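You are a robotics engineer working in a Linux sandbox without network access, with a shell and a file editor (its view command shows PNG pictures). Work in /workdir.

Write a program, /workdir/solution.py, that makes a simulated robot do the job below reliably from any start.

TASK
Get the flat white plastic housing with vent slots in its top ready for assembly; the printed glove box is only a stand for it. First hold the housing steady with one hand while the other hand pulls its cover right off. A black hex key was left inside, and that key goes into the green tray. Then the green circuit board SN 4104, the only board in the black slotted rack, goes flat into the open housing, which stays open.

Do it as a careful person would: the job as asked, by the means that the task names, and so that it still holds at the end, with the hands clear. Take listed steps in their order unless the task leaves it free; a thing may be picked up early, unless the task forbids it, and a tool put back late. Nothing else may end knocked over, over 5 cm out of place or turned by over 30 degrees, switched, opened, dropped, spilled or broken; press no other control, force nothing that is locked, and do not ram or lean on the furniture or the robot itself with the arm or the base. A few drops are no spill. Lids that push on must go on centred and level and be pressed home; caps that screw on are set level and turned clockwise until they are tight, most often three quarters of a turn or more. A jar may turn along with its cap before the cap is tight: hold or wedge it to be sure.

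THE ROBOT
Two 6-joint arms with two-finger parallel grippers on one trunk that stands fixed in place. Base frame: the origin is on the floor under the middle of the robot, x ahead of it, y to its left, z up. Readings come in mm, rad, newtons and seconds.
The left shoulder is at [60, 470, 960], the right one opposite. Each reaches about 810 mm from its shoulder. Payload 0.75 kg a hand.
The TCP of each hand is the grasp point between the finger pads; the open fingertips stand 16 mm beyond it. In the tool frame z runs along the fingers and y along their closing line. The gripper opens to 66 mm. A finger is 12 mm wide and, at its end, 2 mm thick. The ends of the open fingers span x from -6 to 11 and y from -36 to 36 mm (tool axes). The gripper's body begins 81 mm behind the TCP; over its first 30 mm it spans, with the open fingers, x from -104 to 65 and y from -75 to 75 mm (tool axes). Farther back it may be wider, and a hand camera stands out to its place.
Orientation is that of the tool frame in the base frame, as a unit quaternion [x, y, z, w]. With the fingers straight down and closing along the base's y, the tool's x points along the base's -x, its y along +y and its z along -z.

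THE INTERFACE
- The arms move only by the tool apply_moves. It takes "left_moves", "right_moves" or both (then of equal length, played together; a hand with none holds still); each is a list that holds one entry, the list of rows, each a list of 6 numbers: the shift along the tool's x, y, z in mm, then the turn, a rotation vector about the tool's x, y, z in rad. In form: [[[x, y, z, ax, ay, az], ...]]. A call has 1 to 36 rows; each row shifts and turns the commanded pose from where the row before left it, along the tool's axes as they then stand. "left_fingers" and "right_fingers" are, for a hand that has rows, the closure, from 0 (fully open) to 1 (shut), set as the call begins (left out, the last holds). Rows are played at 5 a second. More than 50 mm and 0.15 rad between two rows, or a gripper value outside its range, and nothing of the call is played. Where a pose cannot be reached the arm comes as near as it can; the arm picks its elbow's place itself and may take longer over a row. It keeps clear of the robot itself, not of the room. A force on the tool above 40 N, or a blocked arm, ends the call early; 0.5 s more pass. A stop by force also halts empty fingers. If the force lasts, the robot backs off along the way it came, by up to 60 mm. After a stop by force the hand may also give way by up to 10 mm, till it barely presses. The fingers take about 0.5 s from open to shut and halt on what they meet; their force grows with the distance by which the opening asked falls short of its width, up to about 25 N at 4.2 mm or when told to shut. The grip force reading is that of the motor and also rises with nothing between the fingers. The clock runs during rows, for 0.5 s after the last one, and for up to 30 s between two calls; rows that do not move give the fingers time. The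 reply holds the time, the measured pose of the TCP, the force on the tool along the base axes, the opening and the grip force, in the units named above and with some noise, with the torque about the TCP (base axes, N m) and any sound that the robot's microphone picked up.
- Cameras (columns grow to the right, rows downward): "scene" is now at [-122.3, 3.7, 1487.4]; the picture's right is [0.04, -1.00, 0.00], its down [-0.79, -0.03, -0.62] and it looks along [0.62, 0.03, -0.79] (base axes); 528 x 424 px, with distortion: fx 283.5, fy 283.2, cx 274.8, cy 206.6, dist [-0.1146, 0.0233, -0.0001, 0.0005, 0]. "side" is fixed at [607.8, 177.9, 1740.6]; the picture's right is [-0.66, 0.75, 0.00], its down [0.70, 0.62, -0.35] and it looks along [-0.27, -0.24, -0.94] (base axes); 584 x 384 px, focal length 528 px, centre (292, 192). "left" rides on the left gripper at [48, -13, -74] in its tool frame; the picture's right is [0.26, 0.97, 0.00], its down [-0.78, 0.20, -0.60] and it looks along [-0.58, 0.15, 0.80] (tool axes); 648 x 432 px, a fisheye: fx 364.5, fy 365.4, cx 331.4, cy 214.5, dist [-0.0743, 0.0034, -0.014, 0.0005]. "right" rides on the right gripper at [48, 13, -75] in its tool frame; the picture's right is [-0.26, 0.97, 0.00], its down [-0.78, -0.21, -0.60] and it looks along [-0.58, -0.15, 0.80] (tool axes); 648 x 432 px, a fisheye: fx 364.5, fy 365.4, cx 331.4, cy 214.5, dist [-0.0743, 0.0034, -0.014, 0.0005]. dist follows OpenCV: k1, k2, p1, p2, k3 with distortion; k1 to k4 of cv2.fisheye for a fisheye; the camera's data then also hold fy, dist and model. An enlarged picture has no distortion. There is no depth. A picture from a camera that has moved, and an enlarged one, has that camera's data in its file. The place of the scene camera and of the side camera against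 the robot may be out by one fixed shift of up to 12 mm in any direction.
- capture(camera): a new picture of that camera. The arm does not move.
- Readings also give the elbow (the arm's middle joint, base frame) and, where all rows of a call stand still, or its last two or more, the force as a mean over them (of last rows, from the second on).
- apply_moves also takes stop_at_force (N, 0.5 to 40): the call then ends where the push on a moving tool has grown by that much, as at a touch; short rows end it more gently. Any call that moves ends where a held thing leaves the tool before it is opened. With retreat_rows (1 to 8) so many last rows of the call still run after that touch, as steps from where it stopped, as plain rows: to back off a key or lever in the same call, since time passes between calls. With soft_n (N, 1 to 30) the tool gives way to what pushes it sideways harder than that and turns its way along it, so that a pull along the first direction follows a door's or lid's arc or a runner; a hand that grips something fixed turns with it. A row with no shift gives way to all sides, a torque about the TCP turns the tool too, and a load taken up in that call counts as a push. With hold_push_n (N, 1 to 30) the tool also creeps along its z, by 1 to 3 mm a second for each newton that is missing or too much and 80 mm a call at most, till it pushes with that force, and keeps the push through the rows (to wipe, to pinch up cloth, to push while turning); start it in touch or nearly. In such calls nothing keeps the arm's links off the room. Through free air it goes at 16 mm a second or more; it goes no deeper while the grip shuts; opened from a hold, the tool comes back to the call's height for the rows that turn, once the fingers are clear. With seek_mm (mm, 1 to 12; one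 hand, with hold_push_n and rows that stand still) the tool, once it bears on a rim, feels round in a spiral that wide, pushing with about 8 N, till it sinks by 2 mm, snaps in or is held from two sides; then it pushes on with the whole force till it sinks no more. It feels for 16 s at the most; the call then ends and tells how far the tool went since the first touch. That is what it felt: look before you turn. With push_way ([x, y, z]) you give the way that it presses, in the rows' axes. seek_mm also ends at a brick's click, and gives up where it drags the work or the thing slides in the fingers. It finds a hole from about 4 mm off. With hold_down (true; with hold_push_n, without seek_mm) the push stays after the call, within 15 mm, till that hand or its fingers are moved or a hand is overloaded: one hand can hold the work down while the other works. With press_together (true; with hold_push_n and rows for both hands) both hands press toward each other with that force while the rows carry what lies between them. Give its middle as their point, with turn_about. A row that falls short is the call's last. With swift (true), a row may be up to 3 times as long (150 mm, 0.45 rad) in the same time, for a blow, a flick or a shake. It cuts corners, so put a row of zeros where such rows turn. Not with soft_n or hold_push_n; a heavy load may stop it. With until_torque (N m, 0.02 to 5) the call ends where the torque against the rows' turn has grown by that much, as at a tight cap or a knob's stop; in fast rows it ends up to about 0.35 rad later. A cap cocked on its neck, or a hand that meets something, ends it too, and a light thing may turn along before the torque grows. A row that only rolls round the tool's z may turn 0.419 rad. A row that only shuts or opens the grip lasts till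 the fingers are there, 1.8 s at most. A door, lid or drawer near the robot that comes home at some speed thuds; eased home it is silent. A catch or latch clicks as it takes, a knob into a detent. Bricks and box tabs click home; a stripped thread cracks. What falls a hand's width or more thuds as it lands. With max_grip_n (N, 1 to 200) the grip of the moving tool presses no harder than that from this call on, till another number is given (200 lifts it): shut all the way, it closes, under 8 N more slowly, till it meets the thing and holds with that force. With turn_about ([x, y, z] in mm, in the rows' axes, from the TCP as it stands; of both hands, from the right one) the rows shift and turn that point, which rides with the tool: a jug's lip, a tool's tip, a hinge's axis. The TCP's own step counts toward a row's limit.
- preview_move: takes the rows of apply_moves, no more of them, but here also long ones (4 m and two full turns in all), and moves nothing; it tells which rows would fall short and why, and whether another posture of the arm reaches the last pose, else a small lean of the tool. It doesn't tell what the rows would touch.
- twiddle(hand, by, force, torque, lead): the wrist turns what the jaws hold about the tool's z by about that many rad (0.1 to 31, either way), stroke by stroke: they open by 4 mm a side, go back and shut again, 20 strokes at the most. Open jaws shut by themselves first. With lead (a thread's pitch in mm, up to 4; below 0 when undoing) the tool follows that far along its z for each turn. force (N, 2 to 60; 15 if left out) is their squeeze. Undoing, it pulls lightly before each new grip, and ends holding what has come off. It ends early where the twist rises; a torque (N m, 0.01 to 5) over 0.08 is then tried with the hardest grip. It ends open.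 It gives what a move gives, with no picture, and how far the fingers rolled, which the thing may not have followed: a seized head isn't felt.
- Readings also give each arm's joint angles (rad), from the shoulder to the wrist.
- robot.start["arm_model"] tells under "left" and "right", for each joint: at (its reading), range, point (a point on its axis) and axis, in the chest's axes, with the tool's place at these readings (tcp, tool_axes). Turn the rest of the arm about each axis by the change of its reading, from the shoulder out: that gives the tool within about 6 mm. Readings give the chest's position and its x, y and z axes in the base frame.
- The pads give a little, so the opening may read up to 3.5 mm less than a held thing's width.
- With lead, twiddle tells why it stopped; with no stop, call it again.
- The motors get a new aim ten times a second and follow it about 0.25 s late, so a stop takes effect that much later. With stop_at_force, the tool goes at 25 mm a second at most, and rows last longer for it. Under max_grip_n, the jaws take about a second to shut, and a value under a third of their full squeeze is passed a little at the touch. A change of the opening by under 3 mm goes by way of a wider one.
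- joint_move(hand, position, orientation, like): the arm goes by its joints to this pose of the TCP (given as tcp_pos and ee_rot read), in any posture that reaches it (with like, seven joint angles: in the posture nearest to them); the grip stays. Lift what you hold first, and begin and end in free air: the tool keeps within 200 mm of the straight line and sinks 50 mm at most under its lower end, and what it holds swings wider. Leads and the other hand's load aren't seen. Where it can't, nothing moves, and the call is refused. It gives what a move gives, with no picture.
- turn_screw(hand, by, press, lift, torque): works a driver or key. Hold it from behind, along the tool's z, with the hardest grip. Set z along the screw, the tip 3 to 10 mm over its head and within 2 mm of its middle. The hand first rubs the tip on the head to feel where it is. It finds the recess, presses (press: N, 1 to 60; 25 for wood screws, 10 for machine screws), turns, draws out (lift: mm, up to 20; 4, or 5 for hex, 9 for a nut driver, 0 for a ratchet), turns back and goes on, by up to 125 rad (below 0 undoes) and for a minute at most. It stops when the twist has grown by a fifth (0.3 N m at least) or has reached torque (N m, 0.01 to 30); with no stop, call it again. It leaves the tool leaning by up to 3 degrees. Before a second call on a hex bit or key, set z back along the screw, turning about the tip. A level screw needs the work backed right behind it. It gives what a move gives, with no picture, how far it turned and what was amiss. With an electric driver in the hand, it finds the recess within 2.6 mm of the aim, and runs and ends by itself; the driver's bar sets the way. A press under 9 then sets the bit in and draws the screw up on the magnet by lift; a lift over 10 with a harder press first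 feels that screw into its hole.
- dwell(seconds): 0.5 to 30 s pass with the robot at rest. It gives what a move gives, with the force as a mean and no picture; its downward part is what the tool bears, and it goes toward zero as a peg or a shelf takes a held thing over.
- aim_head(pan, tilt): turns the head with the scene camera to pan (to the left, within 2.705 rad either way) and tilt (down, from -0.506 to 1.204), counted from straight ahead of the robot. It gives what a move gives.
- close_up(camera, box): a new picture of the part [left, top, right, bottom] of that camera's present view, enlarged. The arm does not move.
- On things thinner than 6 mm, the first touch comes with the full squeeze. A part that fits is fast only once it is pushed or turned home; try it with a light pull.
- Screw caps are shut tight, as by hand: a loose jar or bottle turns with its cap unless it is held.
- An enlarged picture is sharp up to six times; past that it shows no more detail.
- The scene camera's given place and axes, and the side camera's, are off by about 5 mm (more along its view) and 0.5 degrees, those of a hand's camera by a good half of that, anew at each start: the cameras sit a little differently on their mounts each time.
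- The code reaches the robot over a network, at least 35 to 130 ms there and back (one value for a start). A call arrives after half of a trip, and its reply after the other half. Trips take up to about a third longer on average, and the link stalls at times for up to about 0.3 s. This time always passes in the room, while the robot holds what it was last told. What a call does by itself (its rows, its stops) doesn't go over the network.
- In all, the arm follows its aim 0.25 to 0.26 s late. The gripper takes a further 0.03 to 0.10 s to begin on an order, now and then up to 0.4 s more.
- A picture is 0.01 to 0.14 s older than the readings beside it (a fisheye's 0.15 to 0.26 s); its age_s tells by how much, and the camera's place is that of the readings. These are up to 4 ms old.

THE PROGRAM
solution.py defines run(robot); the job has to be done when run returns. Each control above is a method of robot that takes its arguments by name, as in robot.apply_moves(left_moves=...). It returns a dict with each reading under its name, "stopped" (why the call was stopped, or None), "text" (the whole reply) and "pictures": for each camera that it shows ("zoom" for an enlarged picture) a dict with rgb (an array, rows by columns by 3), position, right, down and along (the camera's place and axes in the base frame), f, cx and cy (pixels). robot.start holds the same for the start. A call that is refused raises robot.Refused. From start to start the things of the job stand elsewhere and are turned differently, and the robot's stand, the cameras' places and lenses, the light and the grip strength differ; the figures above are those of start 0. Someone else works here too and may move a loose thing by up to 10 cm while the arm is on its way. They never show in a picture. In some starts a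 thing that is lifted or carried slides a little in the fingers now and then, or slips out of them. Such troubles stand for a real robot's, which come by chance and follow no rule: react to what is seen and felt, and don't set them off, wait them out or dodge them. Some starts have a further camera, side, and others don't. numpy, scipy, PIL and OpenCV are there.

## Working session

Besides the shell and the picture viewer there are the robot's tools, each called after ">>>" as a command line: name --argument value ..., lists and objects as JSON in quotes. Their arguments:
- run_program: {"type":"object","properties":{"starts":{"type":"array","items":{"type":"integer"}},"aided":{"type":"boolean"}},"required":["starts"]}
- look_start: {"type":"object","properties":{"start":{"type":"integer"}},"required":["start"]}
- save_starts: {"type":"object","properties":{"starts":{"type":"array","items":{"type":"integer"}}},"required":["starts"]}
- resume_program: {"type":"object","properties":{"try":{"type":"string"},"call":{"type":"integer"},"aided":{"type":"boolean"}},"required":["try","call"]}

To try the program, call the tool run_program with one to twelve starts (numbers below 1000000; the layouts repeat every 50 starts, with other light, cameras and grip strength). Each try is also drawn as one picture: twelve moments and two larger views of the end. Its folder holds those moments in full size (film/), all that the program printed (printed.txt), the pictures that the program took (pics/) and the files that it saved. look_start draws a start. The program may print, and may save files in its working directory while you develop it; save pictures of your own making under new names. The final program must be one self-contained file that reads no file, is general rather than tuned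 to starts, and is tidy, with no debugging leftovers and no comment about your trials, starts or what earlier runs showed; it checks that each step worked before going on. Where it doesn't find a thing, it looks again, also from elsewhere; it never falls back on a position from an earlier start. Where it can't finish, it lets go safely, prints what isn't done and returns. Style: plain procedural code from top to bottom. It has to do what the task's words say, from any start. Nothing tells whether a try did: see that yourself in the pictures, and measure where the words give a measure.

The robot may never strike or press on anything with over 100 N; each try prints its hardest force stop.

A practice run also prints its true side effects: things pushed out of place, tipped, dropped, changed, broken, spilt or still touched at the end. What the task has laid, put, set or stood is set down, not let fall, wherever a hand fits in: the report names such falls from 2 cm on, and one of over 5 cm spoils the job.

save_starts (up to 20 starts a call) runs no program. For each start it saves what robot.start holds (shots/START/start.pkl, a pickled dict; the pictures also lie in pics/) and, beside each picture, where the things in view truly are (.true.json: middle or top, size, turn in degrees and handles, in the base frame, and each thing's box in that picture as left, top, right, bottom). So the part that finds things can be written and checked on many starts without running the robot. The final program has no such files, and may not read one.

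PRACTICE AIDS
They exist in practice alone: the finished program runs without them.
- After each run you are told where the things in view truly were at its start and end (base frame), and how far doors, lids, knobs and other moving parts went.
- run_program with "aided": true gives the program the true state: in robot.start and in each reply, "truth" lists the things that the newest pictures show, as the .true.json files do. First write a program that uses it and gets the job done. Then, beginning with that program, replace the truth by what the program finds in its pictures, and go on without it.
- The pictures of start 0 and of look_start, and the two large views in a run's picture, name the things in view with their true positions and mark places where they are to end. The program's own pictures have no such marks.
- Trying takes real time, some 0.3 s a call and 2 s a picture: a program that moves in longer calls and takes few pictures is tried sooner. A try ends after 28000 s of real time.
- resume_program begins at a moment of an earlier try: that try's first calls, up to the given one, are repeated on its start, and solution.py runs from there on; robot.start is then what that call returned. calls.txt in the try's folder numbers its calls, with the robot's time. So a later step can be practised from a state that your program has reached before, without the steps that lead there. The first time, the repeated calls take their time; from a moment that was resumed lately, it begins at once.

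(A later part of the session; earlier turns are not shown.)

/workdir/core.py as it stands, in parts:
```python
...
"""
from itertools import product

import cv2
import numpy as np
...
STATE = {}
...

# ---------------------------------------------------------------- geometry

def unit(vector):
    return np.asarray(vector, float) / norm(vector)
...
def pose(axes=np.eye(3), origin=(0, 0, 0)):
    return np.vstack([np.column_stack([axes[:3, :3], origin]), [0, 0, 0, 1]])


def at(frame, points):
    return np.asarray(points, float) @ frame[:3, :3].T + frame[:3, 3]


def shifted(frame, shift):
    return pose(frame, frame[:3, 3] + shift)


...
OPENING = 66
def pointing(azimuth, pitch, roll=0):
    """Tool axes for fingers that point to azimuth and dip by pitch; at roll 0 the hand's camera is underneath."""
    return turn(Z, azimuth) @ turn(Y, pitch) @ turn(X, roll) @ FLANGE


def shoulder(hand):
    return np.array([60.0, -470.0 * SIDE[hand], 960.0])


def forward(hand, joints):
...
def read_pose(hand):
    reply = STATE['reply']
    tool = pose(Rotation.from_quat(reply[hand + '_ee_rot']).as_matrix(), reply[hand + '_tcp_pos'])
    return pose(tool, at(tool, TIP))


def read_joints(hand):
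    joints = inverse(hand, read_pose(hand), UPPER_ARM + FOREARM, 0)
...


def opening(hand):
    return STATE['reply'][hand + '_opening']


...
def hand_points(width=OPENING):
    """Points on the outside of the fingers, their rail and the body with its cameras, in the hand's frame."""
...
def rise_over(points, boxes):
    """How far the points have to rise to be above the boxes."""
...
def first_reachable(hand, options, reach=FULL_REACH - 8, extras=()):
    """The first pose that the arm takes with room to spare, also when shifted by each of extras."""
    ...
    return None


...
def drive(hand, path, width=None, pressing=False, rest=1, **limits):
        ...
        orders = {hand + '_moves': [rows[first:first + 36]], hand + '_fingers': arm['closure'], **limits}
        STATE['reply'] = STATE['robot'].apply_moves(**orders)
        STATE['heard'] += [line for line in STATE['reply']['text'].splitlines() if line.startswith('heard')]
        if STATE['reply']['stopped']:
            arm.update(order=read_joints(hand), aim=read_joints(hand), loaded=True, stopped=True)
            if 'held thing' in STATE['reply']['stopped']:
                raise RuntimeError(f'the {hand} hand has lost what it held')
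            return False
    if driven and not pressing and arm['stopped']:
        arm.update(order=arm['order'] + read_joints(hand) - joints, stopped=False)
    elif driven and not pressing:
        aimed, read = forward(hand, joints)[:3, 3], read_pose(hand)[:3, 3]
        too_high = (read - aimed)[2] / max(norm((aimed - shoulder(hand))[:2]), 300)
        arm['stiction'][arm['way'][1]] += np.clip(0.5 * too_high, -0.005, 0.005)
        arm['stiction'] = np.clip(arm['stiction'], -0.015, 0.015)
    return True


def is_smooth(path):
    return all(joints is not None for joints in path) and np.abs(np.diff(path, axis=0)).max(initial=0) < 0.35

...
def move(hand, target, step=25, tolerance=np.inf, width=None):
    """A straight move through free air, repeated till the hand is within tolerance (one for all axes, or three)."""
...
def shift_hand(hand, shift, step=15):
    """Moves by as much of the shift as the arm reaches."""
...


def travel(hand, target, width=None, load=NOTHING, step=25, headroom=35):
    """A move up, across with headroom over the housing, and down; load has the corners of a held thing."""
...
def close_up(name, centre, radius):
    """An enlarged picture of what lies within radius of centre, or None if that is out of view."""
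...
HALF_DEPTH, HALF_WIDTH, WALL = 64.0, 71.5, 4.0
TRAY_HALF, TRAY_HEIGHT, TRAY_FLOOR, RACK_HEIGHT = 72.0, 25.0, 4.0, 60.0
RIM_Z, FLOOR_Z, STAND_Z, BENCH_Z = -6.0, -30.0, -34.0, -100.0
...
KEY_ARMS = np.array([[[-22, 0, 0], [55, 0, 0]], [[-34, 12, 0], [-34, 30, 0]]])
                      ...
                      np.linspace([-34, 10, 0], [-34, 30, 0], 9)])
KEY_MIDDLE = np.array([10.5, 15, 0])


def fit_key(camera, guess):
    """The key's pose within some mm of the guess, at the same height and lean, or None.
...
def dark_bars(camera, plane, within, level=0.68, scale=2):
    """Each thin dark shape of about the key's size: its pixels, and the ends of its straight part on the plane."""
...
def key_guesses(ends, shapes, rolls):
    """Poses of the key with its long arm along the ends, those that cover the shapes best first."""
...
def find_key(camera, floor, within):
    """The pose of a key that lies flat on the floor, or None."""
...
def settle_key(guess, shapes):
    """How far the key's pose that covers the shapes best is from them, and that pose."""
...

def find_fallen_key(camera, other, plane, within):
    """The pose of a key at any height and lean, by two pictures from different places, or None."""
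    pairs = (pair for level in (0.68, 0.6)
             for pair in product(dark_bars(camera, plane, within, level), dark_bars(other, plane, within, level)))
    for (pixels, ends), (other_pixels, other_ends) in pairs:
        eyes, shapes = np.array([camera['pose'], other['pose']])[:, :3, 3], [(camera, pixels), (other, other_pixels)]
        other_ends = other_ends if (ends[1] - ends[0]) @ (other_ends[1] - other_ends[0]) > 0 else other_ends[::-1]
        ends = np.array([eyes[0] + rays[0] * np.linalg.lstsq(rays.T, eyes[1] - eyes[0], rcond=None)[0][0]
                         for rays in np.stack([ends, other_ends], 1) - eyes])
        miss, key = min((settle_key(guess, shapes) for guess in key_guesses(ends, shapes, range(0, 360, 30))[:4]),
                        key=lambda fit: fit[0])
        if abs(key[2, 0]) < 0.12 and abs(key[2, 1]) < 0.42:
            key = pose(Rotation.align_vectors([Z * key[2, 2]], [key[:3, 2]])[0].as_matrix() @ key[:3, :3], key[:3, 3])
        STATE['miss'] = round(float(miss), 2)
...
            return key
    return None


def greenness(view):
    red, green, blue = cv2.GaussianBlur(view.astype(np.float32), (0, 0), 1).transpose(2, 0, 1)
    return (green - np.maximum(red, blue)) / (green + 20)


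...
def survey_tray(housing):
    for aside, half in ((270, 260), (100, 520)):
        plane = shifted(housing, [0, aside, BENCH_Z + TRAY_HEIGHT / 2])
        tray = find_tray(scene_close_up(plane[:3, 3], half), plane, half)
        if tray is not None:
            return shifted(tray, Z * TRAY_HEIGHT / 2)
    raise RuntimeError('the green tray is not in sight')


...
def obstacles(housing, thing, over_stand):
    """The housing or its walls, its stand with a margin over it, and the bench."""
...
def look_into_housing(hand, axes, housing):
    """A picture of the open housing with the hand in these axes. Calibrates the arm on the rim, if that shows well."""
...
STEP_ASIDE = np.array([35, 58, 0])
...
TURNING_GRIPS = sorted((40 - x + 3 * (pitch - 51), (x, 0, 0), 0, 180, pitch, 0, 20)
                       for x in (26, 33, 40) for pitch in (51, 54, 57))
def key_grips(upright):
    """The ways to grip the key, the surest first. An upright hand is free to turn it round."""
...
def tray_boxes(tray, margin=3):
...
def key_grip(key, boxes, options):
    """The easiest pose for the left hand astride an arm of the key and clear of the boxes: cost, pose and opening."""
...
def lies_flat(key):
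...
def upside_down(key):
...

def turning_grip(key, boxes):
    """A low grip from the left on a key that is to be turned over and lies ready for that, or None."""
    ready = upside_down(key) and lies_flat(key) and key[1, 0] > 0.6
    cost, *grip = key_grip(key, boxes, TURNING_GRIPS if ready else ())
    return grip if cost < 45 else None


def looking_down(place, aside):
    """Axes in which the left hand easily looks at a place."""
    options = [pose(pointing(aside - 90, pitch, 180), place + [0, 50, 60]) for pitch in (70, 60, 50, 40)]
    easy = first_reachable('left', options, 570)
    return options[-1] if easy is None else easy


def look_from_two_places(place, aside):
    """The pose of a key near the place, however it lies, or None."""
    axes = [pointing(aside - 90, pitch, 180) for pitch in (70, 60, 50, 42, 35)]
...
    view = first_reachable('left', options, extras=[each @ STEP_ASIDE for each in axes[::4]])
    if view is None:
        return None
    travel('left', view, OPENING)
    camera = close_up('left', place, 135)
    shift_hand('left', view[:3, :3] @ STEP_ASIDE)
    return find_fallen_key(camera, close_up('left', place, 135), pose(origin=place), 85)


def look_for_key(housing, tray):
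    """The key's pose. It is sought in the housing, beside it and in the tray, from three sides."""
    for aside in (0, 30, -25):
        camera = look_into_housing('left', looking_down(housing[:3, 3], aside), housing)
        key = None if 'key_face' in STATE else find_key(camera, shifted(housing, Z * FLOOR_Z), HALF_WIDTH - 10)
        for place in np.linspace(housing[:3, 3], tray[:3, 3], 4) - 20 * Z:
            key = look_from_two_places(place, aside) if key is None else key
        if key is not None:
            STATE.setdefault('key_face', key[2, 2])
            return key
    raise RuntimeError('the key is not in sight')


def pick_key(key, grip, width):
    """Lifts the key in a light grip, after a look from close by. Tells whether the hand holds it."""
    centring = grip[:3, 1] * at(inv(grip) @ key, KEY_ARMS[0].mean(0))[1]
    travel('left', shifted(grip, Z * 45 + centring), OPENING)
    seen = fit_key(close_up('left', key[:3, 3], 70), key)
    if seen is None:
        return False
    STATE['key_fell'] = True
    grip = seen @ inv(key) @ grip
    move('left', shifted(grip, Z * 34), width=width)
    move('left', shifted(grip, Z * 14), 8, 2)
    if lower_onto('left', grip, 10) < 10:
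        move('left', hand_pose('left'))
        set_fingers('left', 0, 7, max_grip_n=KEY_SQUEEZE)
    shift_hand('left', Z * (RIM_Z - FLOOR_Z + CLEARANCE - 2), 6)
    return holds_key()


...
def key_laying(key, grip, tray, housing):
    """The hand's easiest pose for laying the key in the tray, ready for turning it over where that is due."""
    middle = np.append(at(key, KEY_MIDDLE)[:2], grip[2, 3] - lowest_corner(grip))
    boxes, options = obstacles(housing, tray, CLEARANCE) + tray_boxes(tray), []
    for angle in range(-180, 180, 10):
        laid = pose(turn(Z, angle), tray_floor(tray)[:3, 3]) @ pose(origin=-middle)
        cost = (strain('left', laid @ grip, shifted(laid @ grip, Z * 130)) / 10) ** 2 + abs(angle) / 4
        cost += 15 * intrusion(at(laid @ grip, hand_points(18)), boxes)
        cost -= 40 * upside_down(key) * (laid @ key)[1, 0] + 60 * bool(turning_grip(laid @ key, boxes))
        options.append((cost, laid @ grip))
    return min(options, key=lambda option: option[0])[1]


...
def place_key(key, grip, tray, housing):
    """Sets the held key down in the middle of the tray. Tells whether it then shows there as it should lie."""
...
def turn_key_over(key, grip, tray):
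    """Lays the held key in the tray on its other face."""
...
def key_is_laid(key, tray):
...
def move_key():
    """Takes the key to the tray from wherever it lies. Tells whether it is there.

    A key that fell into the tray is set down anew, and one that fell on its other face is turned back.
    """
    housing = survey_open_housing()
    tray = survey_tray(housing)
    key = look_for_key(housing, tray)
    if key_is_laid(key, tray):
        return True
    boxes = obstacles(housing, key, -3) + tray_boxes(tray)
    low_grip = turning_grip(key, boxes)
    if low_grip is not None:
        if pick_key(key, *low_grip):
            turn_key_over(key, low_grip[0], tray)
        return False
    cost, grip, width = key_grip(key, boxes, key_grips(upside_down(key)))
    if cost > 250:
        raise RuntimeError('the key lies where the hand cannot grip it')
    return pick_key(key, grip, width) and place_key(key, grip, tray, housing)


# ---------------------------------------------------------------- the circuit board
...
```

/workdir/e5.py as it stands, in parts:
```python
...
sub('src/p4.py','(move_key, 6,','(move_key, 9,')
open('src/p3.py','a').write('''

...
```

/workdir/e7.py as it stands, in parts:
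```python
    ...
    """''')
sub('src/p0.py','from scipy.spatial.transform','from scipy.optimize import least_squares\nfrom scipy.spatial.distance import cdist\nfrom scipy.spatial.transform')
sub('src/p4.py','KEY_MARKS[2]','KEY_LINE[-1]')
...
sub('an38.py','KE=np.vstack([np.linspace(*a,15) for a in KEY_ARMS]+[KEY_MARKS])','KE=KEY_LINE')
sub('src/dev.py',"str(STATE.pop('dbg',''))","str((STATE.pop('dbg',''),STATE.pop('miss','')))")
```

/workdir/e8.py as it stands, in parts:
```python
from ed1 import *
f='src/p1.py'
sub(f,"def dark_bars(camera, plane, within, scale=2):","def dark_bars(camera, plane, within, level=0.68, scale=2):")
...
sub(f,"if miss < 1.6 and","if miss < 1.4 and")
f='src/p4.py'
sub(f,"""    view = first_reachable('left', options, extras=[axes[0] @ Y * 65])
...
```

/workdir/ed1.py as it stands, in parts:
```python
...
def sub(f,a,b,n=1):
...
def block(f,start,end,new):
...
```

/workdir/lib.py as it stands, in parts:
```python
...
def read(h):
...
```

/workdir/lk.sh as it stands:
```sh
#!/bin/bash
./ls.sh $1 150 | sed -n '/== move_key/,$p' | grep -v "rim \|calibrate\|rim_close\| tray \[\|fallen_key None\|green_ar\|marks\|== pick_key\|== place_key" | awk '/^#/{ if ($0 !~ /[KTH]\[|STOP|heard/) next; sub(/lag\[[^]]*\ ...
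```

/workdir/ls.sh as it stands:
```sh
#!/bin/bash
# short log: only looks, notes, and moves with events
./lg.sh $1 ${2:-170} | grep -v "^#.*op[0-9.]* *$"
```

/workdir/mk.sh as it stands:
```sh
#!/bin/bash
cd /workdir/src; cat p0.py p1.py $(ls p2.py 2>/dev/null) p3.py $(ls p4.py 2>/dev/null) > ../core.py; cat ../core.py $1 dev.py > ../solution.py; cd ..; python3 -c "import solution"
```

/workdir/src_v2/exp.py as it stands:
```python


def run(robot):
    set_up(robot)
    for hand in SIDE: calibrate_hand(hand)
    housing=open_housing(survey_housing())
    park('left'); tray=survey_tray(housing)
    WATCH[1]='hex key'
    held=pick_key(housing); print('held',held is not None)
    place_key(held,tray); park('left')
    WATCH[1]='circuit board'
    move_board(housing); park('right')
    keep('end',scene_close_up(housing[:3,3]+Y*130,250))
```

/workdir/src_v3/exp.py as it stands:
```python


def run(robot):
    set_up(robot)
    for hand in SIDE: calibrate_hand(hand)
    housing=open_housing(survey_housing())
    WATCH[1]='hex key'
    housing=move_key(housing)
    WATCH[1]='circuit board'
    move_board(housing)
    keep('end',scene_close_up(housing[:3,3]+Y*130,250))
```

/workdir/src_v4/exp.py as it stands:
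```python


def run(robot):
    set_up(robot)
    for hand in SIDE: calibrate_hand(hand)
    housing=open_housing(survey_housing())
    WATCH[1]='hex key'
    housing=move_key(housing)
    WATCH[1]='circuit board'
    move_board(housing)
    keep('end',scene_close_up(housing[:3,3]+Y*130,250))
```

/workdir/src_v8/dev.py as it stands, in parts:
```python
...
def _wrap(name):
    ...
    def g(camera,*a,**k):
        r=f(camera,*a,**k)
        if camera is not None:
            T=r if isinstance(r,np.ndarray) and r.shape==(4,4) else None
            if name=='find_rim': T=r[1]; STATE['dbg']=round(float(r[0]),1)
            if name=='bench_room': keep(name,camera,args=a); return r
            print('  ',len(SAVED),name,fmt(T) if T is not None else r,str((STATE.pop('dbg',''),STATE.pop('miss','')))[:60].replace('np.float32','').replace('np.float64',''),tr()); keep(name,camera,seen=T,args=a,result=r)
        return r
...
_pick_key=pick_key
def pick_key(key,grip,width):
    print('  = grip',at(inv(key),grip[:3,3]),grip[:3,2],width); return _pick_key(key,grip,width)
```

```bash
cd /workdir && cat > e9.py <<'E'
from ed1 import *
f='src/p0.py'
block(f,"    if driven and not pressing and arm['stopped']:","    return True\n\n\ndef is_smooth","""    aimed, read = forward(hand, joints)[:3, 3], read_pose(hand)[:3, 3]
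    astray = arm['stopped'] or read[2] > STATE['top'] + 70 and norm(read - aimed) > 12
    if driven and not pressing and astray:
        arm.update(order=arm['order'] + read_joints(hand) - joints, stopped=False)
    elif driven and not pressing:
        too_high = (read - aimed)[2] / max(norm((aimed - shoulder(hand))[:2]), 300)
        arm['stiction'][arm['way'][1]] += np.clip(0.5 * too_high, -0.005, 0.005)
        arm['stiction'] = np.clip(arm['stiction'], -0.015, 0.015)
""")
f='src/p1.py'
block(f,"def find_fallen_key(","def greenness",'''def find_fallen_key(camera, other, plane, within):
    """By two pictures from different places, poses of a key at any height and lean, each after its miss."""
    fits = []
    pairs = (pair for level in (0.68, 0.6)
             for pair in product(dark_bars(camera, plane, within, level), dark_bars(other, plane, within, level)))
    for (pixels, ends), (other_pixels, other_ends) in pairs:
        eyes, shapes = np.array([camera['pose'], other['pose']])[:, :3, 3], [(camera, pixels), (other, other_pixels)]
        other_ends = other_ends if (ends[1] - ends[0]) @ (other_ends[1] - other_ends[0]) > 0 else other_ends[::-1]
        ends = np.array([eyes[0] + rays[0] * np.linalg.lstsq(rays.T, eyes[1] - eyes[0], rcond=None)[0][0]
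                         for rays in np.stack([ends, other_ends], 1) - eyes])
        miss, key = min((settle_key(guess, shapes) for guess in key_guesses(ends, shapes, range(0, 360, 30))[:4]),
                        key=itemgetter(0))
        if abs(key[2, 0]) < 0.12 and abs(key[2, 1]) < 0.42:
            key = pose(Rotation.align_vectors([Z * key[2, 2]], [key[:3, 2]])[0].as_matrix() @ key[:3, :3], key[:3, 3])
        if miss < 1.4 and abs(key[2, 3] - plane[2, 3]) < 90 and fit_key(camera, key) is not None:
            fits.append((miss, key))
            if miss < CLEAR_FIT:
                break
    return fits


''')
sub(f,"KEY_MIDDLE = np.array([10.5, 15, 0])\n","KEY_MIDDLE = np.array([10.5, 15, 0])\nCLEAR_FIT = 0.95\n")
import re
for g in ('src/p1.py','src/p3.py','src/p4.py'):
    s=open(g).read(); s=re.sub(r"key=lambda (\w+): \1\[(\d)\]",r"key=itemgetter(\2)",s); open(g,'w').write(s)
sub('src/p0.py',"from itertools import product\n","from itertools import product\nfrom operator import itemgetter\n")
f='src/p3.py'
sub(f,"[0, aside, BENCH_Z + TRAY_HEIGHT / 2]","[0, aside, BENCH_Z + 0.7 * TRAY_HEIGHT]")
sub(f,"return shifted(tray, Z * TRAY_HEIGHT / 2)","return shifted(tray, Z * 0.3 * TRAY_HEIGHT)")
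f='src/p4.py'
block(f,"def turning_grip(","def looking_down",'''def turning_grip(key, boxes):
    """A low grip from the left on a key that is to be turned over and lies ready for that: cost, pose and opening."""
    ready = upside_down(key) and lies_flat(key) and key[1, 0] > 0.6
    return key_grip(key, boxes, TURNING_GRIPS if ready else ())


''')
block(f,"def look_from_two_places(","    STATE['key_fell'] = True",'''def look_from_two_places(place, aside):
    """Poses of a key near the place, however it lies, each after its miss."""
    axes = [pointing(aside - 90, pitch, 180) for pitch in (70, 60, 50, 42, 35)]
    options = [pose(each, place + each @ [20, -48, -back]) for each in axes for back in (180, 150)]
    view = first_reachable('left', options, extras=[each @ STEP_ASIDE for each in axes[::4]])
    if view is None:
        return []
    travel('left', view, OPENING)
    camera = close_up('left', place, 135)
    shift_hand('left', view[:3, :3] @ STEP_ASIDE)
    return find_fallen_key(camera, close_up('left', place, 135), pose(origin=place), 85)


def look_for_key(housing, tray):
    """The key's pose. It is sought in the housing, in the tray and between them, then before and behind them."""
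    fits = []
    for aside, ahead in ((0, 0), (30, 0), (-25, 0), (0, -110), (0, 110)):
        camera = look_into_housing('left', looking_down(housing[:3, 3], aside), housing)
        key = None if 'key_face' in STATE else find_key(camera, shifted(housing, Z * FLOOR_Z), HALF_WIDTH - 10)
        if key is not None:
            return key
        for place in np.linspace(housing[:3, 3], tray[:3, 3], 4) + [ahead, 0, -20]:
            fits = sorted(fits + look_from_two_places(place, aside), key=itemgetter(0))
            if fits and fits[0][0] < (1.4 if ahead else CLEAR_FIT):
                return fits[0][1]
    raise RuntimeError('the key is not in sight')


def pick_key(key, grip, width, housing):
    """Lifts the key in a light grip, after a look from close by. Tells whether the hand holds it."""
    hover = shifted(grip, Z * 45 + grip[:3, 1] * at(inv(grip) @ key, KEY_ARMS[0].mean(0))[1])
    rise = rise_over(at(hover, hand_points()) - 6 * Z, obstacles(housing, key, 3))
    travel('left', shifted(hover, Z * rise), OPENING)
    seen = fit_key(close_up('left', key[:3, 3], 70), key)
    if seen is None:
        return False
''')
sub(f,"move('left', shifted(grip, Z * 34), width=width)","move('left', shifted(grip, Z * (34 + rise)), width=width)")
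sub(f,"""        cost -= 40 * upside_down(key) * (laid @ key)[1, 0] + 60 * bool(turning_grip(laid @ key, boxes))
""","""        cost += upside_down(key) * (min(turning_grip(laid @ key, boxes)[0], 100) - 40 * (laid @ key)[1, 0])
""")
block(f,"    key = look_for_key(housing, tray)\n","\n\n# ------",'''    key = look_for_key(housing, tray)
    STATE.setdefault('key_face', key[2, 2])
    if key_is_laid(key, tray):
        return True
    boxes = obstacles(housing, key, -3) + tray_boxes(tray)
    cost, grip, width = turning_grip(key, boxes)
    if cost < 70:
        if pick_key(key, grip, width, housing):
            turn_key_over(key, grip, tray)
        return False
    cost, grip, width = key_grip(key, boxes, key_grips(upside_down(key)))
    if cost > 250:
        raise RuntimeError('the key lies where the hand cannot grip it')
    return pick_key(key, grip, width, housing) and place_key(key, grip, tray, housing)
''')
f='src/dev.py'
sub(f,"def pick_key(key,grip,width):","def pick_key(key,grip,width,housing):"); sub(f,"_pick_key(key,grip,width)","_pick_key(key,grip,width,housing)")
sub(f,"            if name=='bench_room'","            if name=='find_fallen_key' and r: T=min(r,key=itemgetter(0))[1]; STATE['miss']=[round(float(m),2) for m,_ in r]\n            if name=='bench_room'")
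E
python3 e9.py && sed -i 's/fallen_key None/fallen_key \\[\\]/' lk.sh && ./mk.sh exp4.py && grep -n itemgetter core.py | cut -c1-140
```

```text
6:from operator import itemgetter
565:    return max(results, key=itemgetter(0))
690:    return max(matches, key=itemgetter(0))
816:                        key=itemgetter(0))
894:                   key=itemgetter(0))
912:    board, share = max(fits, key=itemgetter(1))
988:        score, housing = max(found, key=itemgetter(0))
1421:            fits = sorted(fits + look_from_two_places(place, aside), key=itemgetter(0))
1478:    return min(options, key=itemgetter(0))[1]
```

>>> run_program --starts '[27,34,38,43,45,46]' --aided true

```text
start 27: the program ran to its end; ended at 1186 s after 648 calls; force stops 0; side effects: hex key tipped; picture: runs/040_start27/film.png
truly, at the start (base frame, mm): board housing middle [359.0, 50.0, 880.0], turned -90.0 degrees; green pass tray top [364.0, 295.0, 804.0], turned 13.0 degrees; circuit board middle [377.0, -220.0, 868.0], turned -90.0 degrees; near housing well top [359.0, 50.0, 870.0], turned -90.0 degrees; housing cover middle [359.0, 50.0, 897.0], turned -90.0 degrees; box of nitrile gloves middle [359.0, 50.0, 833.0], turned -90.0 degrees; board rack middle [359.0, -220.0, 830.0], turned -90.0 degrees; pass tray middle [364.0, 295.0, 812.0], turned 13.0 degrees; radio module middle [551.0, 175.0, 819.0], turned -2.0 degrees; parts tray middle [551.0, 80.0, 811.0], turned -90.0 degrees; belt direction switch middle [628.0, 350.0, 886.0], turned to -25.0 degrees (shut -25.0, open 25.0)
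truly, at the end (base frame, mm): board housing middle [359.0, 46.0, 880.0], turned -89.0 degrees; hex key middle [354.0, 293.0, 806.0], turned 128.0 degrees; green pass tray top [350.0, 293.0, 804.0], turned 13.0 degrees; circuit board middle [377.0, -220.0, 868.0], turned -90.0 degrees; near housing well top [359.0, 46.0, 870.0], turned -89.0 degrees; housing cover middle [419.0, 539.0, 803.0], turned -61.0 degrees; pass tray middle [350.0, 293.0, 812.0], turned 13.0 degrees
truly, parts that move: belt direction switch turns from -25 (shut) to 25 (open) degrees: -25 at the start, -25 to -25 on the way, -25 at the end; belt stop button slides from 0 (shut) to 4 (open) mm: -0 at the start, -0 to -0 on the way, -0 at the end; shuttle switch turns from -25 (shut) to 25 (open) degrees: -25 at the start, -25 to -25 on the way, -25 at the end; belt start button slides from 0 (shut) to 4 (open) mm: -0 at the start, -0 to -0 on the way, -0 at the end; reset button slides from 0 (shut) to 4 (open) mm: -0 at the start, -0 to -0 on the way, -0 at the end; firmware button slides from 0 (shut) to 4 (open) mm: -0 at the start, -0 to -0 on the way, -0 at the end; main switch turns from 0 (shut) to 90 (open) degrees: 90 at the start, 90 to 90 on the way, 90 at the end; kitchen scale tare button slides from 0 (shut) to 2 (open) mm: -0 at the start, -0 to -0 on the way, -0 at the end
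Trouble? DROP 120
Trouble: the left hand has lost what it held.
Done drop 6 [365.0, 286.0, 806.0] 0 -0.9999999999999062
Done flip 2 [360.0, 279.0, 806.0] 180 0.9999999999999062
Trouble? DROP 151
Done drop 4 [348.0, 285.0, 806.0] 180 0.9999999999999062
Trouble? DROP 175
Done drop 2 [354.0, 293.0, 806.0] 180 0.9999999999999062

start 34: the program ran to its end; ended at 1134 s after 651 calls; force stops 0; side effects: hex key tipped; picture: runs/040_start34/film.png
truly, at the start (base frame, mm): board housing middle [440.0, 54.0, 880.0], turned -90.0 degrees; green pass tray top [450.0, 287.0, 804.0], turned -74.0 degrees; circuit board middle [459.0, -216.0, 868.0], turned -90.0 degrees; near housing well top [440.0, 54.0, 870.0], turned -90.0 degrees; housing cover middle [440.0, 54.0, 897.0], turned -90.0 degrees; box of nitrile gloves middle [440.0, 54.0, 833.0], turned -90.0 degrees; board rack middle [440.0, -216.0, 830.0], turned -90.0 degrees; pass tray middle [450.0, 287.0, 812.0], turned -74.0 degrees; parts tray middle [632.0, 84.0, 811.0], turned -90.0 degrees; radio module middle [632.0, 179.0, 819.0], turned -2.0 degrees; firmware button middle [635.0, -295.0, 833.0], slid to -0.0 (shut 0.0, open 4.0); belt direction switch middle [628.0, 400.0, 886.0], turned to -25.0 degrees (shut -25.0, open 25.0)
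truly, at the end (base frame, mm): board housing middle [437.0, 45.0, 880.0], turned -89.0 degrees; hex key middle [441.0, 290.0, 806.0], turned -97.0 degrees; green pass tray top [438.0, 289.0, 804.0], turned -77.0 degrees; circuit board middle [459.0, -216.0, 868.0], turned -90.0 degrees; near housing well top [437.0, 45.0, 870.0], turned -89.0 degrees; housing cover middle [443.0, 492.0, 803.0], turned -75.0 degrees
truly, parts that move: firmware button slides from 0 (shut) to 4 (open) mm: -0 at the start, -0 to -0 on the way, -0 at the end; belt direction switch turns from -25 (shut) to 25 (open) degrees: -25 at the start, -25 to -25 on the way, -25 at the end; shuttle switch turns from -25 (shut) to 25 (open) degrees: -25 at the start, -25 to -25 on the way, -25 at the end; belt stop button slides from 0 (shut) to 4 (open) mm: -0 at the start, -0 to -0 on the way, -0 at the end; reset button slides from 0 (shut) to 4 (open) mm: -0 at the start, -0 to -0 on the way, -0 at the end; belt start button slides from 0 (shut) to 4 (open) mm: -0 at the start, -0 to -0 on the way, -0 at the end; belt speed dial turns from 0 (shut) to 180 (open) degrees: 90 at the start, 90 to 90 on the way, 90 at the end; main switch turns from 0 (shut) to 90 (open) degrees: 90 at the start, 90 to 90 on the way, 90 at the end
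Trouble? DROP 90
Trouble: the left hand has lost what it held.
Done drop 5 [449.0, 273.0, 806.0] 0 -0.9999999999999288
Done flip 2 [452.0, 277.0, 806.0] 180 0.9999999999999288
Trouble: the left hand has lost what it held.
Trouble? DROP 90
Done drop 3 [441.0, 283.0, 806.0] 180 0.9999999999999288
Trouble? DROP 75 K[442, 151, 855]/157/73
Done drop 4 [441.0, 290.0, 806.0] 180 0.9999999999999288

start 38: the program ran to its end; ended at 975 s after 561 calls; force stops 0; side effects: hex key tipped; picture: runs/040_start38/film.png
truly, at the start (base frame, mm): board housing middle [390.0, 94.0, 880.0], turned -90.0 degrees; green pass tray top [435.0, 392.0, 804.0], turned -175.0 degrees; circuit board middle [408.0, -176.0, 868.0], turned -90.0 degrees; near housing well top [390.0, 94.0, 870.0], turned -90.0 degrees; housing cover middle [390.0, 94.0, 897.0], turned -90.0 degrees; box of nitrile gloves middle [390.0, 94.0, 833.0], turned -90.0 degrees; board rack middle [390.0, -176.0, 830.0], turned -90.0 degrees; parts tray middle [582.0, 124.0, 811.0], turned -90.0 degrees; belt direction switch middle [578.0, 350.0, 886.0], turned to -25.0 degrees (shut -25.0, open 25.0); pass tray middle [435.0, 392.0, 812.0], turned -175.0 degrees; radio module middle [582.0, 219.0, 819.0], turned -2.0 degrees; belt stop button middle [590.0, 410.0, 868.0], slid to -0.0 (shut 0.0, open 4.0); shuttle switch middle [653.0, 350.0, 886.0], turned to -25.0 degrees (shut -25.0, open 25.0); belt start button middle [590.0, 465.0, 868.0], slid to -0.0 (shut 0.0, open 4.0); reset button middle [662.0, 410.0, 868.0], slid to -0.0 (shut 0.0, open 4.0)
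truly, at the end (base frame, mm): board housing middle [377.0, 84.0, 880.0], turned -87.0 degrees; hex key middle [440.0, 388.0, 806.0], turned 27.0 degrees; green pass tray top [430.0, 389.0, 804.0], turned 180.0 degrees; circuit board middle [408.0, -176.0, 868.0], turned -90.0 degrees; near housing well top [377.0, 84.0, 870.0], turned -87.0 degrees; housing cover middle [394.0, 651.0, 803.0], turned -74.0 degrees; pass tray middle [430.0, 389.0, 812.0], turned 180.0 degrees; main switch middle [595.0, 535.0, 874.0], turned to 90.0 degrees (shut 0.0, open 90.0); belt start button middle [590.0, 465.0, 868.0], slid to -0.0 (shut 0.0, open 4.0)
truly, parts that move: belt direction switch turns from -25 (shut) to 25 (open) degrees: -25 at the start, -25 to -25 on the way, -25 at the end; belt stop button slides from 0 (shut) to 4 (open) mm: -0 at the start, -0 to -0 on the way, -0 at the end; shuttle switch turns from -25 (shut) to 25 (open) degrees: -25 at the start, -25 to -25 on the way, -25 at the end; belt start button slides from 0 (shut) to 4 (open) mm: -0 at the start, -0 to -0 on the way, -0 at the end; reset button slides from 0 (shut) to 4 (open) mm: -0 at the start, -0 to -0 on the way, -0 at the end; belt speed dial turns from 0 (shut) to 180 (open) degrees: 90 at the start, 90 to 90 on the way, 90 at the end; firmware button slides from 0 (shut) to 4 (open) mm: -0 at the start, -0 to -0 on the way, -0 at the end; main switch turns from 0 (shut) to 90 (open) degrees: 90 at the start, 90 to 90 on the way, 90 at the end
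Trouble? DROP 62
Done drop 2 [444.0, 395.0, 806.0] 0 -0.9999999999999676
Trouble: the left hand has lost what it held.
Done flip 3 [455.0, 386.0, 806.0] 180 0.9999999999999676
Trouble? DROP 120
Done drop 2 [439.0, 390.0, 806.0] 180 0.9999999999999676
Trouble? DROP 233
Done drop 2 [440.0, 388.0, 806.0] 180 0.9999999999999676

start 43: the program ran to its end; ended at 1119 s after 624 calls; force stops 1, the hardest at 41 N; side effects: hex key tipped; picture: runs/040_start43/film.png
truly, at the start (base frame, mm): board housing middle [390.0, 80.0, 880.0], turned -90.0 degrees; green pass tray top [349.0, 362.0, 804.0], turned -136.0 degrees; circuit board middle [408.0, -190.0, 868.0], turned -90.0 degrees; near housing well top [390.0, 80.0, 870.0], turned -90.0 degrees; housing cover middle [390.0, 80.0, 897.0], turned -90.0 degrees; board rack middle [390.0, -190.0, 830.0], turned -90.0 degrees; box of nitrile gloves middle [390.0, 80.0, 833.0], turned -90.0 degrees; pass tray middle [349.0, 362.0, 812.0], turned -136.0 degrees; belt direction switch middle [578.0, 350.0, 886.0], turned to -25.0 degrees (shut -25.0, open 25.0); belt stop button middle [590.0, 410.0, 868.0], slid to -0.0 (shut 0.0, open 4.0); radio module middle [582.0, 205.0, 819.0], turned -2.0 degrees; parts tray middle [582.0, 110.0, 811.0], turned -90.0 degrees; shuttle switch middle [653.0, 350.0, 886.0], turned to -25.0 degrees (shut -25.0, open 25.0); belt start button middle [590.0, 465.0, 868.0], slid to -0.0 (shut 0.0, open 4.0); firmware button middle [585.0, -345.0, 833.0], slid to -0.0 (shut 0.0, open 4.0); reset button middle [662.0, 410.0, 868.0], slid to -0.0 (shut 0.0, open 4.0)
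truly, at the end (base frame, mm): board housing middle [374.0, 45.0, 880.0], turned -93.0 degrees; hex key middle [363.0, 339.0, 806.0], turned -86.0 degrees; green pass tray top [359.0, 351.0, 804.0], turned -136.0 degrees; circuit board middle [408.0, -190.0, 868.0], turned -90.0 degrees; near housing well top [374.0, 45.0, 870.0], turned -93.0 degrees; housing cover middle [387.0, 588.0, 803.0], turned -75.0 degrees; pass tray middle [359.0, 351.0, 812.0], turned -136.0 degrees; main switch middle [595.0, 535.0, 874.0], turned to 90.0 degrees (shut 0.0, open 90.0); belt start button middle [590.0, 465.0, 868.0], slid to -0.0 (shut 0.0, open 4.0)
truly, parts that move: belt direction switch turns from -25 (shut) to 25 (open) degrees: -25 at the start, -25 to -25 on the way, -25 at the end; belt stop button slides from 0 (shut) to 4 (open) mm: -0 at the start, -0 to -0 on the way, -0 at the end; shuttle switch turns from -25 (shut) to 25 (open) degrees: -25 at the start, -25 to -25 on the way, -25 at the end; belt start button slides from 0 (shut) to 4 (open) mm: -0 at the start, -0 to -0 on the way, -0 at the end; firmware button slides from 0 (shut) to 4 (open) mm: -0 at the start, -0 to -0 on the way, -0 at the end; reset button slides from 0 (shut) to 4 (open) mm: -0 at the start, -0 to -0 on the way, -0 at the end; main switch turns from 0 (shut) to 90 (open) degrees: 90 at the start, 90 to 90 on the way, 90 at the end; belt speed dial turns from 0 (shut) to 180 (open) degrees: 90 at the start, 90 to 90 on the way, 90 at the end
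Trouble: the left hand has lost what it held.
Trouble? DROP 120
Done drop 4 [346.0, 360.0, 806.0] 0 -0.999999999999997
Done flip 2 [343.0, 347.0, 806.0] 180 0.999999999999997
Trouble? DROP 105
Done drop 3 [366.0, 337.0, 806.0] 180 0.999999999999997
Trouble? DROP 90
Trouble: the left hand has lost what it held.
Trouble: the left hand has lost what it held.
Done drop 6 [363.0, 339.0, 806.0] 180 0.999999999999997

start 45: the program ran to its end; ended at 1678 s after 972 calls; force stops 0; side effects: hex key tipped; picture: runs/040_start45/film.png
truly, at the start (base frame, mm): board housing middle [449.0, 100.0, 880.0], turned -90.0 degrees; green pass tray top [506.0, 406.0, 804.0], turned 38.0 degrees; circuit board middle [468.0, -170.0, 868.0], turned -90.0 degrees; near housing well top [449.0, 100.0, 870.0], turned -90.0 degrees; housing cover middle [449.0, 100.0, 897.0], turned -90.0 degrees; board rack middle [449.0, -170.0, 830.0], turned -90.0 degrees; box of nitrile gloves middle [449.0, 100.0, 833.0], turned -90.0 degrees; parts tray middle [641.0, 130.0, 811.0], turned -90.0 degrees; pass tray middle [506.0, 406.0, 812.0], turned 38.0 degrees; firmware button middle [685.0, -295.0, 833.0], slid to -0.0 (shut 0.0, open 4.0); radio module middle [641.0, 225.0, 819.0], turned -2.0 degrees
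truly, at the end (base frame, mm): board housing middle [433.0, 69.0, 880.0], turned -88.0 degrees; hex key middle [500.0, 317.0, 833.0], turned 44.0 degrees; green pass tray top [490.0, 397.0, 804.0], turned 38.0 degrees; circuit board middle [468.0, -170.0, 868.0], turned -90.0 degrees; near housing well top [433.0, 69.0, 870.0], turned -88.0 degrees; housing cover middle [473.0, 667.0, 803.0], turned -76.0 degrees; pass tray middle [490.0, 397.0, 812.0], turned 38.0 degrees
truly, parts that move: firmware button slides from 0 (shut) to 4 (open) mm: -0 at the start, -0 to -0 on the way, -0 at the end; belt direction switch turns from -25 (shut) to 25 (open) degrees: -25 at the start, -25 to -25 on the way, -25 at the end; belt stop button slides from 0 (shut) to 4 (open) mm: -0 at the start, -0 to -0 on the way, -0 at the end; shuttle switch turns from -25 (shut) to 25 (open) degrees: -25 at the start, -25 to -25 on the way, -25 at the end; belt start button slides from 0 (shut) to 4 (open) mm: -0 at the start, -0 to -0 on the way, -0 at the end; reset button slides from 0 (shut) to 4 (open) mm: -0 at the start, -0 to -0 on the way, -0 at the end; belt speed dial turns from 0 (shut) to 180 (open) degrees: 90 at the start, 90 to 90 on the way, 90 at the end; main switch turns from 0 (shut) to 90 (open) degrees: 90 at the start, 90 to 90 on the way, 90 at the end
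Trouble? DROP 62
Done drop 2 [507.0, 405.0, 806.0] 0 -0.9999999999999226
Trouble: the left hand has lost what it held.
Done flip 4 [509.0, 390.0, 806.0] 180 0.9999999999999226
Trouble? DROP 231
Done drop 4 [490.0, 386.0, 806.0] 180 0.9999999999999226
Trouble? DROP 252
Not done drop 7 [500.0, 317.0, 833.0] 113 0.9999999999999226

start 46: the program ran to its end; ended at 983 s after 596 calls; force stops 0; side effects: hex key tipped; picture: runs/040_start46/film.png
truly, at the start (base frame, mm): board housing middle [390.0, 29.0, 880.0], turned -90.0 degrees; green pass tray top [345.0, 301.0, 804.0], turned -40.0 degrees; circuit board middle [408.0, -241.0, 868.0], turned -90.0 degrees; near housing well top [390.0, 29.0, 870.0], turned -90.0 degrees; housing cover middle [390.0, 29.0, 897.0], turned -90.0 degrees; box of nitrile gloves middle [390.0, 29.0, 833.0], turned -90.0 degrees; board rack middle [390.0, -241.0, 830.0], turned -90.0 degrees; parts tray middle [582.0, 59.0, 811.0], turned -90.0 degrees; pass tray middle [345.0, 301.0, 812.0], turned -40.0 degrees; radio module middle [582.0, 154.0, 819.0], turned -2.0 degrees; belt direction switch middle [578.0, 300.0, 886.0], turned to -25.0 degrees (shut -25.0, open 25.0); firmware button middle [585.0, -395.0, 833.0], slid to -0.0 (shut 0.0, open 4.0)
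truly, at the end (base frame, mm): board housing middle [389.0, 22.0, 880.0], turned -89.0 degrees; hex key middle [354.0, 228.0, 805.0], turned -91.0 degrees; green pass tray top [345.0, 301.0, 804.0], turned -40.0 degrees; circuit board middle [408.0, -241.0, 868.0], turned -90.0 degrees; near housing well top [389.0, 22.0, 870.0], turned -89.0 degrees; housing cover middle [395.0, 521.0, 803.0], turned -60.0 degrees; pass tray middle [345.0, 301.0, 812.0], turned -40.0 degrees; main switch middle [595.0, 485.0, 874.0], turned to 90.0 degrees (shut 0.0, open 90.0)
truly, parts that move: belt direction switch turns from -25 (shut) to 25 (open) degrees: -25 at the start, -25 to -25 on the way, -25 at the end; firmware button slides from 0 (shut) to 4 (open) mm: -0 at the start, -0 to -0 on the way, -0 at the end; shuttle switch turns from -25 (shut) to 25 (open) degrees: -25 at the start, -25 to -25 on the way, -25 at the end; belt stop button slides from 0 (shut) to 4 (open) mm: -0 at the start, -0 to -0 on the way, -0 at the end; belt start button slides from 0 (shut) to 4 (open) mm: -0 at the start, -0 to -0 on the way, -0 at the end; reset button slides from 0 (shut) to 4 (open) mm: -0 at the start, -0 to -0 on the way, -0 at the end; belt speed dial turns from 0 (shut) to 180 (open) degrees: 90 at the start, 90 to 90 on the way, 90 at the end; main switch turns from 0 (shut) to 90 (open) degrees: 90 at the start, 90 to 90 on the way, 90 at the end
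Trouble? DROP 202
Trouble: the key is not in sight.
Not done drop 7 [354.0, 228.0, 805.0] 86 -0.9999999999999823
```

```bash
cd /workdir && ./lk.sh 46 | awk '/DROP/{f=1} f' | cut -c1-125 | grep -v "^==" | head -34; echo; ./lk.sh 45 | awk '/DROP 252/{f=1} f' | cut -c1-125 | grep -v "^==" | head -30
```

```text
Trouble? DROP 202 
 29 fit_key [391.5 130.4 805.4] h179.6 t109.0 ((0.54,102,149),'') 
 30 fallen_key [394.5 129.1 805.4] h179.5 t109.0 ('',[1.26]) 
 31 fit_key [349.3 226.9 804.9] h84.8 t96.7 ((0.69,70,140),'') 
 32 fallen_key [350.5 238.9 804.9] h86.9 t96.7 ('',[1.36]) 
 36 fit_key None ((0.44,100,141),'') 
 = grip [-34 23.2 0.3] [-0 -0.3 -0.9] 20
 41 fit_key None ((0.28,107,136),'') 
 53 fit_key [349.9 245.9 802.8] h-85.8 t87.3 ((0.71,79,139),'') 
 54 fallen_key [351.3 255.7 802.8] h-90.4 t87.3 ('',[1.29]) 
 58 fit_key [395.5 129.7 801.9] h174.6 t102.2 ((0.57,87,124),'') 
 59 fallen_key [389.5 128.9 801.9] h175.0 t102.2 ('',[1.36]) 
 = grip [-2.2 1.2 -0.1] [-0 -0 -1] 20
 63 fit_key None ((0.3,54,139),'') 
 74 fit_key [391.6 132.4 810.8] h178.5 t109.5 ((0.54,91,132),'') 
 75 fallen_key [392.3 131.1 810.8] h178.9 t109.5 ('',[1.22]) 
 76 fit_key [350.7 255.3 794.7] h-86.6 t87.2 ((0.71,68,148),'') 
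 77 fallen_key [351.5 254.1 794.7] h-90.1 t87.2 ('',[1.33]) 
 = grip [-34.1 23.2 0.3] [-0 -0.3 -0.9] 20
 85 fit_key None ((0.43,109,135),'') 
 91 fit_key [398.2 134.2 815.8] h-177.7 t108.7 ((0.8,102,144),'') 
 92 fallen_key [391 132.8 815.8] h-178.3 t108.7 ('',[1.31]) 
 97 fit_key [375.1 131.8 809.2] h1.4 t71.7 ((0.64,97,141),'') 
 98 fallen_key [375.4 130.8 809.2] h1.1 t71.7 ('',[1.31]) 
 99 fit_key [349.7 233.8 806.8] h84.7 t98.1 ((0.79,62,142),'') 
 100 fallen_key [351 241.1 806.8] h86.9 t98.1 ('',[1.4]) 
 = grip [-34 23.2 -0.3] [0 -0.3 -0.9] 20
 108 fit_key None ((0.52,99,132),'') 
Trouble: the key is not in sight.
 151 fit_key [383.6 137.4 830.8] h-174.1 t76.0 ((0.71,93,133),'') 
 152 fallen_key [387.4 136.4 830.8] h-174.7 t76.0 ('',[1.1]) 
 = grip [-13.5 1.2 -0.3] [0 -0.2 -1] 14
 156 fit_key None ((0.39,99,136),'') 
Not done drop 7 [354.0,228.0,805.0] 86 -0.9999999999999823

Trouble? DROP 252 
 119 fit_key [484.9 325.9 820.9] h-136.7 t76.1 ((0.81,56,120),'') 
 120 fit_key [485.5 326 823.7] h-136.9 t74.3 ((0.84,56,123),'') 
 121 fallen_key [488.2 326.6 820.9] h-138.8 t76.1 ('',[1.1,1.15]) 
 131 fit_key [484.7 327.2 814.4] h-136.7 t72.4 ((0.86,50,116),'') 
 132 fallen_key [489.9 329.1 814.4] h-138.6 t72.4 ('',[0.93]) 
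 = grip [40 -0.1 -0] [0.4 0.3 -0.9] 20
 133 fit_key None ((0.51,57,66),'') 
 139 fit_key [485.5 326.9 818.1] h-137.2 t74.5 ((0.91,56,106),'') 
 140 fit_key [486.6 326.4 829.2] h-137.3 t71.6 ((0.8,56,131),'') 
 141 fallen_key [489.8 328.3 818.1] h-139.2 t74.5 ('',[1.18,1.22]) 
 151 fit_key [485 328.5 814.1] h-137.0 t73.3 ((0.8,50,114),'') 
 152 fit_key [483.9 327.2 815.9] h-136.8 t73.2 ((0.86,52,115),'') 
 153 fallen_key [489 329.5 814.1] h-138.7 t73.3 ('',[1.0,1.09]) 
 = grip [-34.3 23.2 -0.2] [0.3 -0 -0.9] 20
 157 fit_key [481.9 323.8 814.1] h-137.1 t73.3 ((0.76,47,77),'') 
#694 1203s lP n4 [516 346 831] F12 op19.8 T[490,397,812]/38/0 K[500,317,833]/44/113 
 163 fit_key [486.7 326.4 820] h-136.4 t75.3 ((0.84,58,123),'') 
 164 fit_key [487.8 326.6 825.8] h-136.9 t71.6 ((0.81,58,131),'') 
 165 fallen_key [491.5 328 825.8] h-138.5 t71.6 ('',[1.16,1.15]) 
 170 fit_key [488.6 326.6 826.3] h-136.3 t69.4 ((0.79,58,107),'') 
 171 fallen_key [491.9 327.6 826.3] h-137.8 t69.4 ('',[1.34]) 
 176 fit_key [482.9 323.3 817.6] h-136.9 t73.0 ((0.71,54,127),'') 
 177 fit_key [489.1 328.4 818.1] h-136.9 t72.9 ((0.77,52,116),'') 
 178 fallen_key [491.8 328.3 818.1] h-138.5 t72.9 ('',[1.01,0.99]) 
 = grip [39.8 -0.8 -0.2] [0.3 0.2 -0.9] 20
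 182 fit_key None ((0.33,50,76),'') 
 188 fit_key [488.9 326 823.3] h-136.8 t73.5 ((0.89,55,120),'') 
 189 fit_key [488.2 325.3 824.4] h-136.4 t72.9 ((0.9,56,124),'') 
 190 fallen_key [493.1 327.5 823.3] h-138.9 t73.5 ('',[1.13,1.16]) 
```

```bash
cd /workdir && ./mk.sh exp.py && cp -r src src_v9
```

```text
(no output)
```

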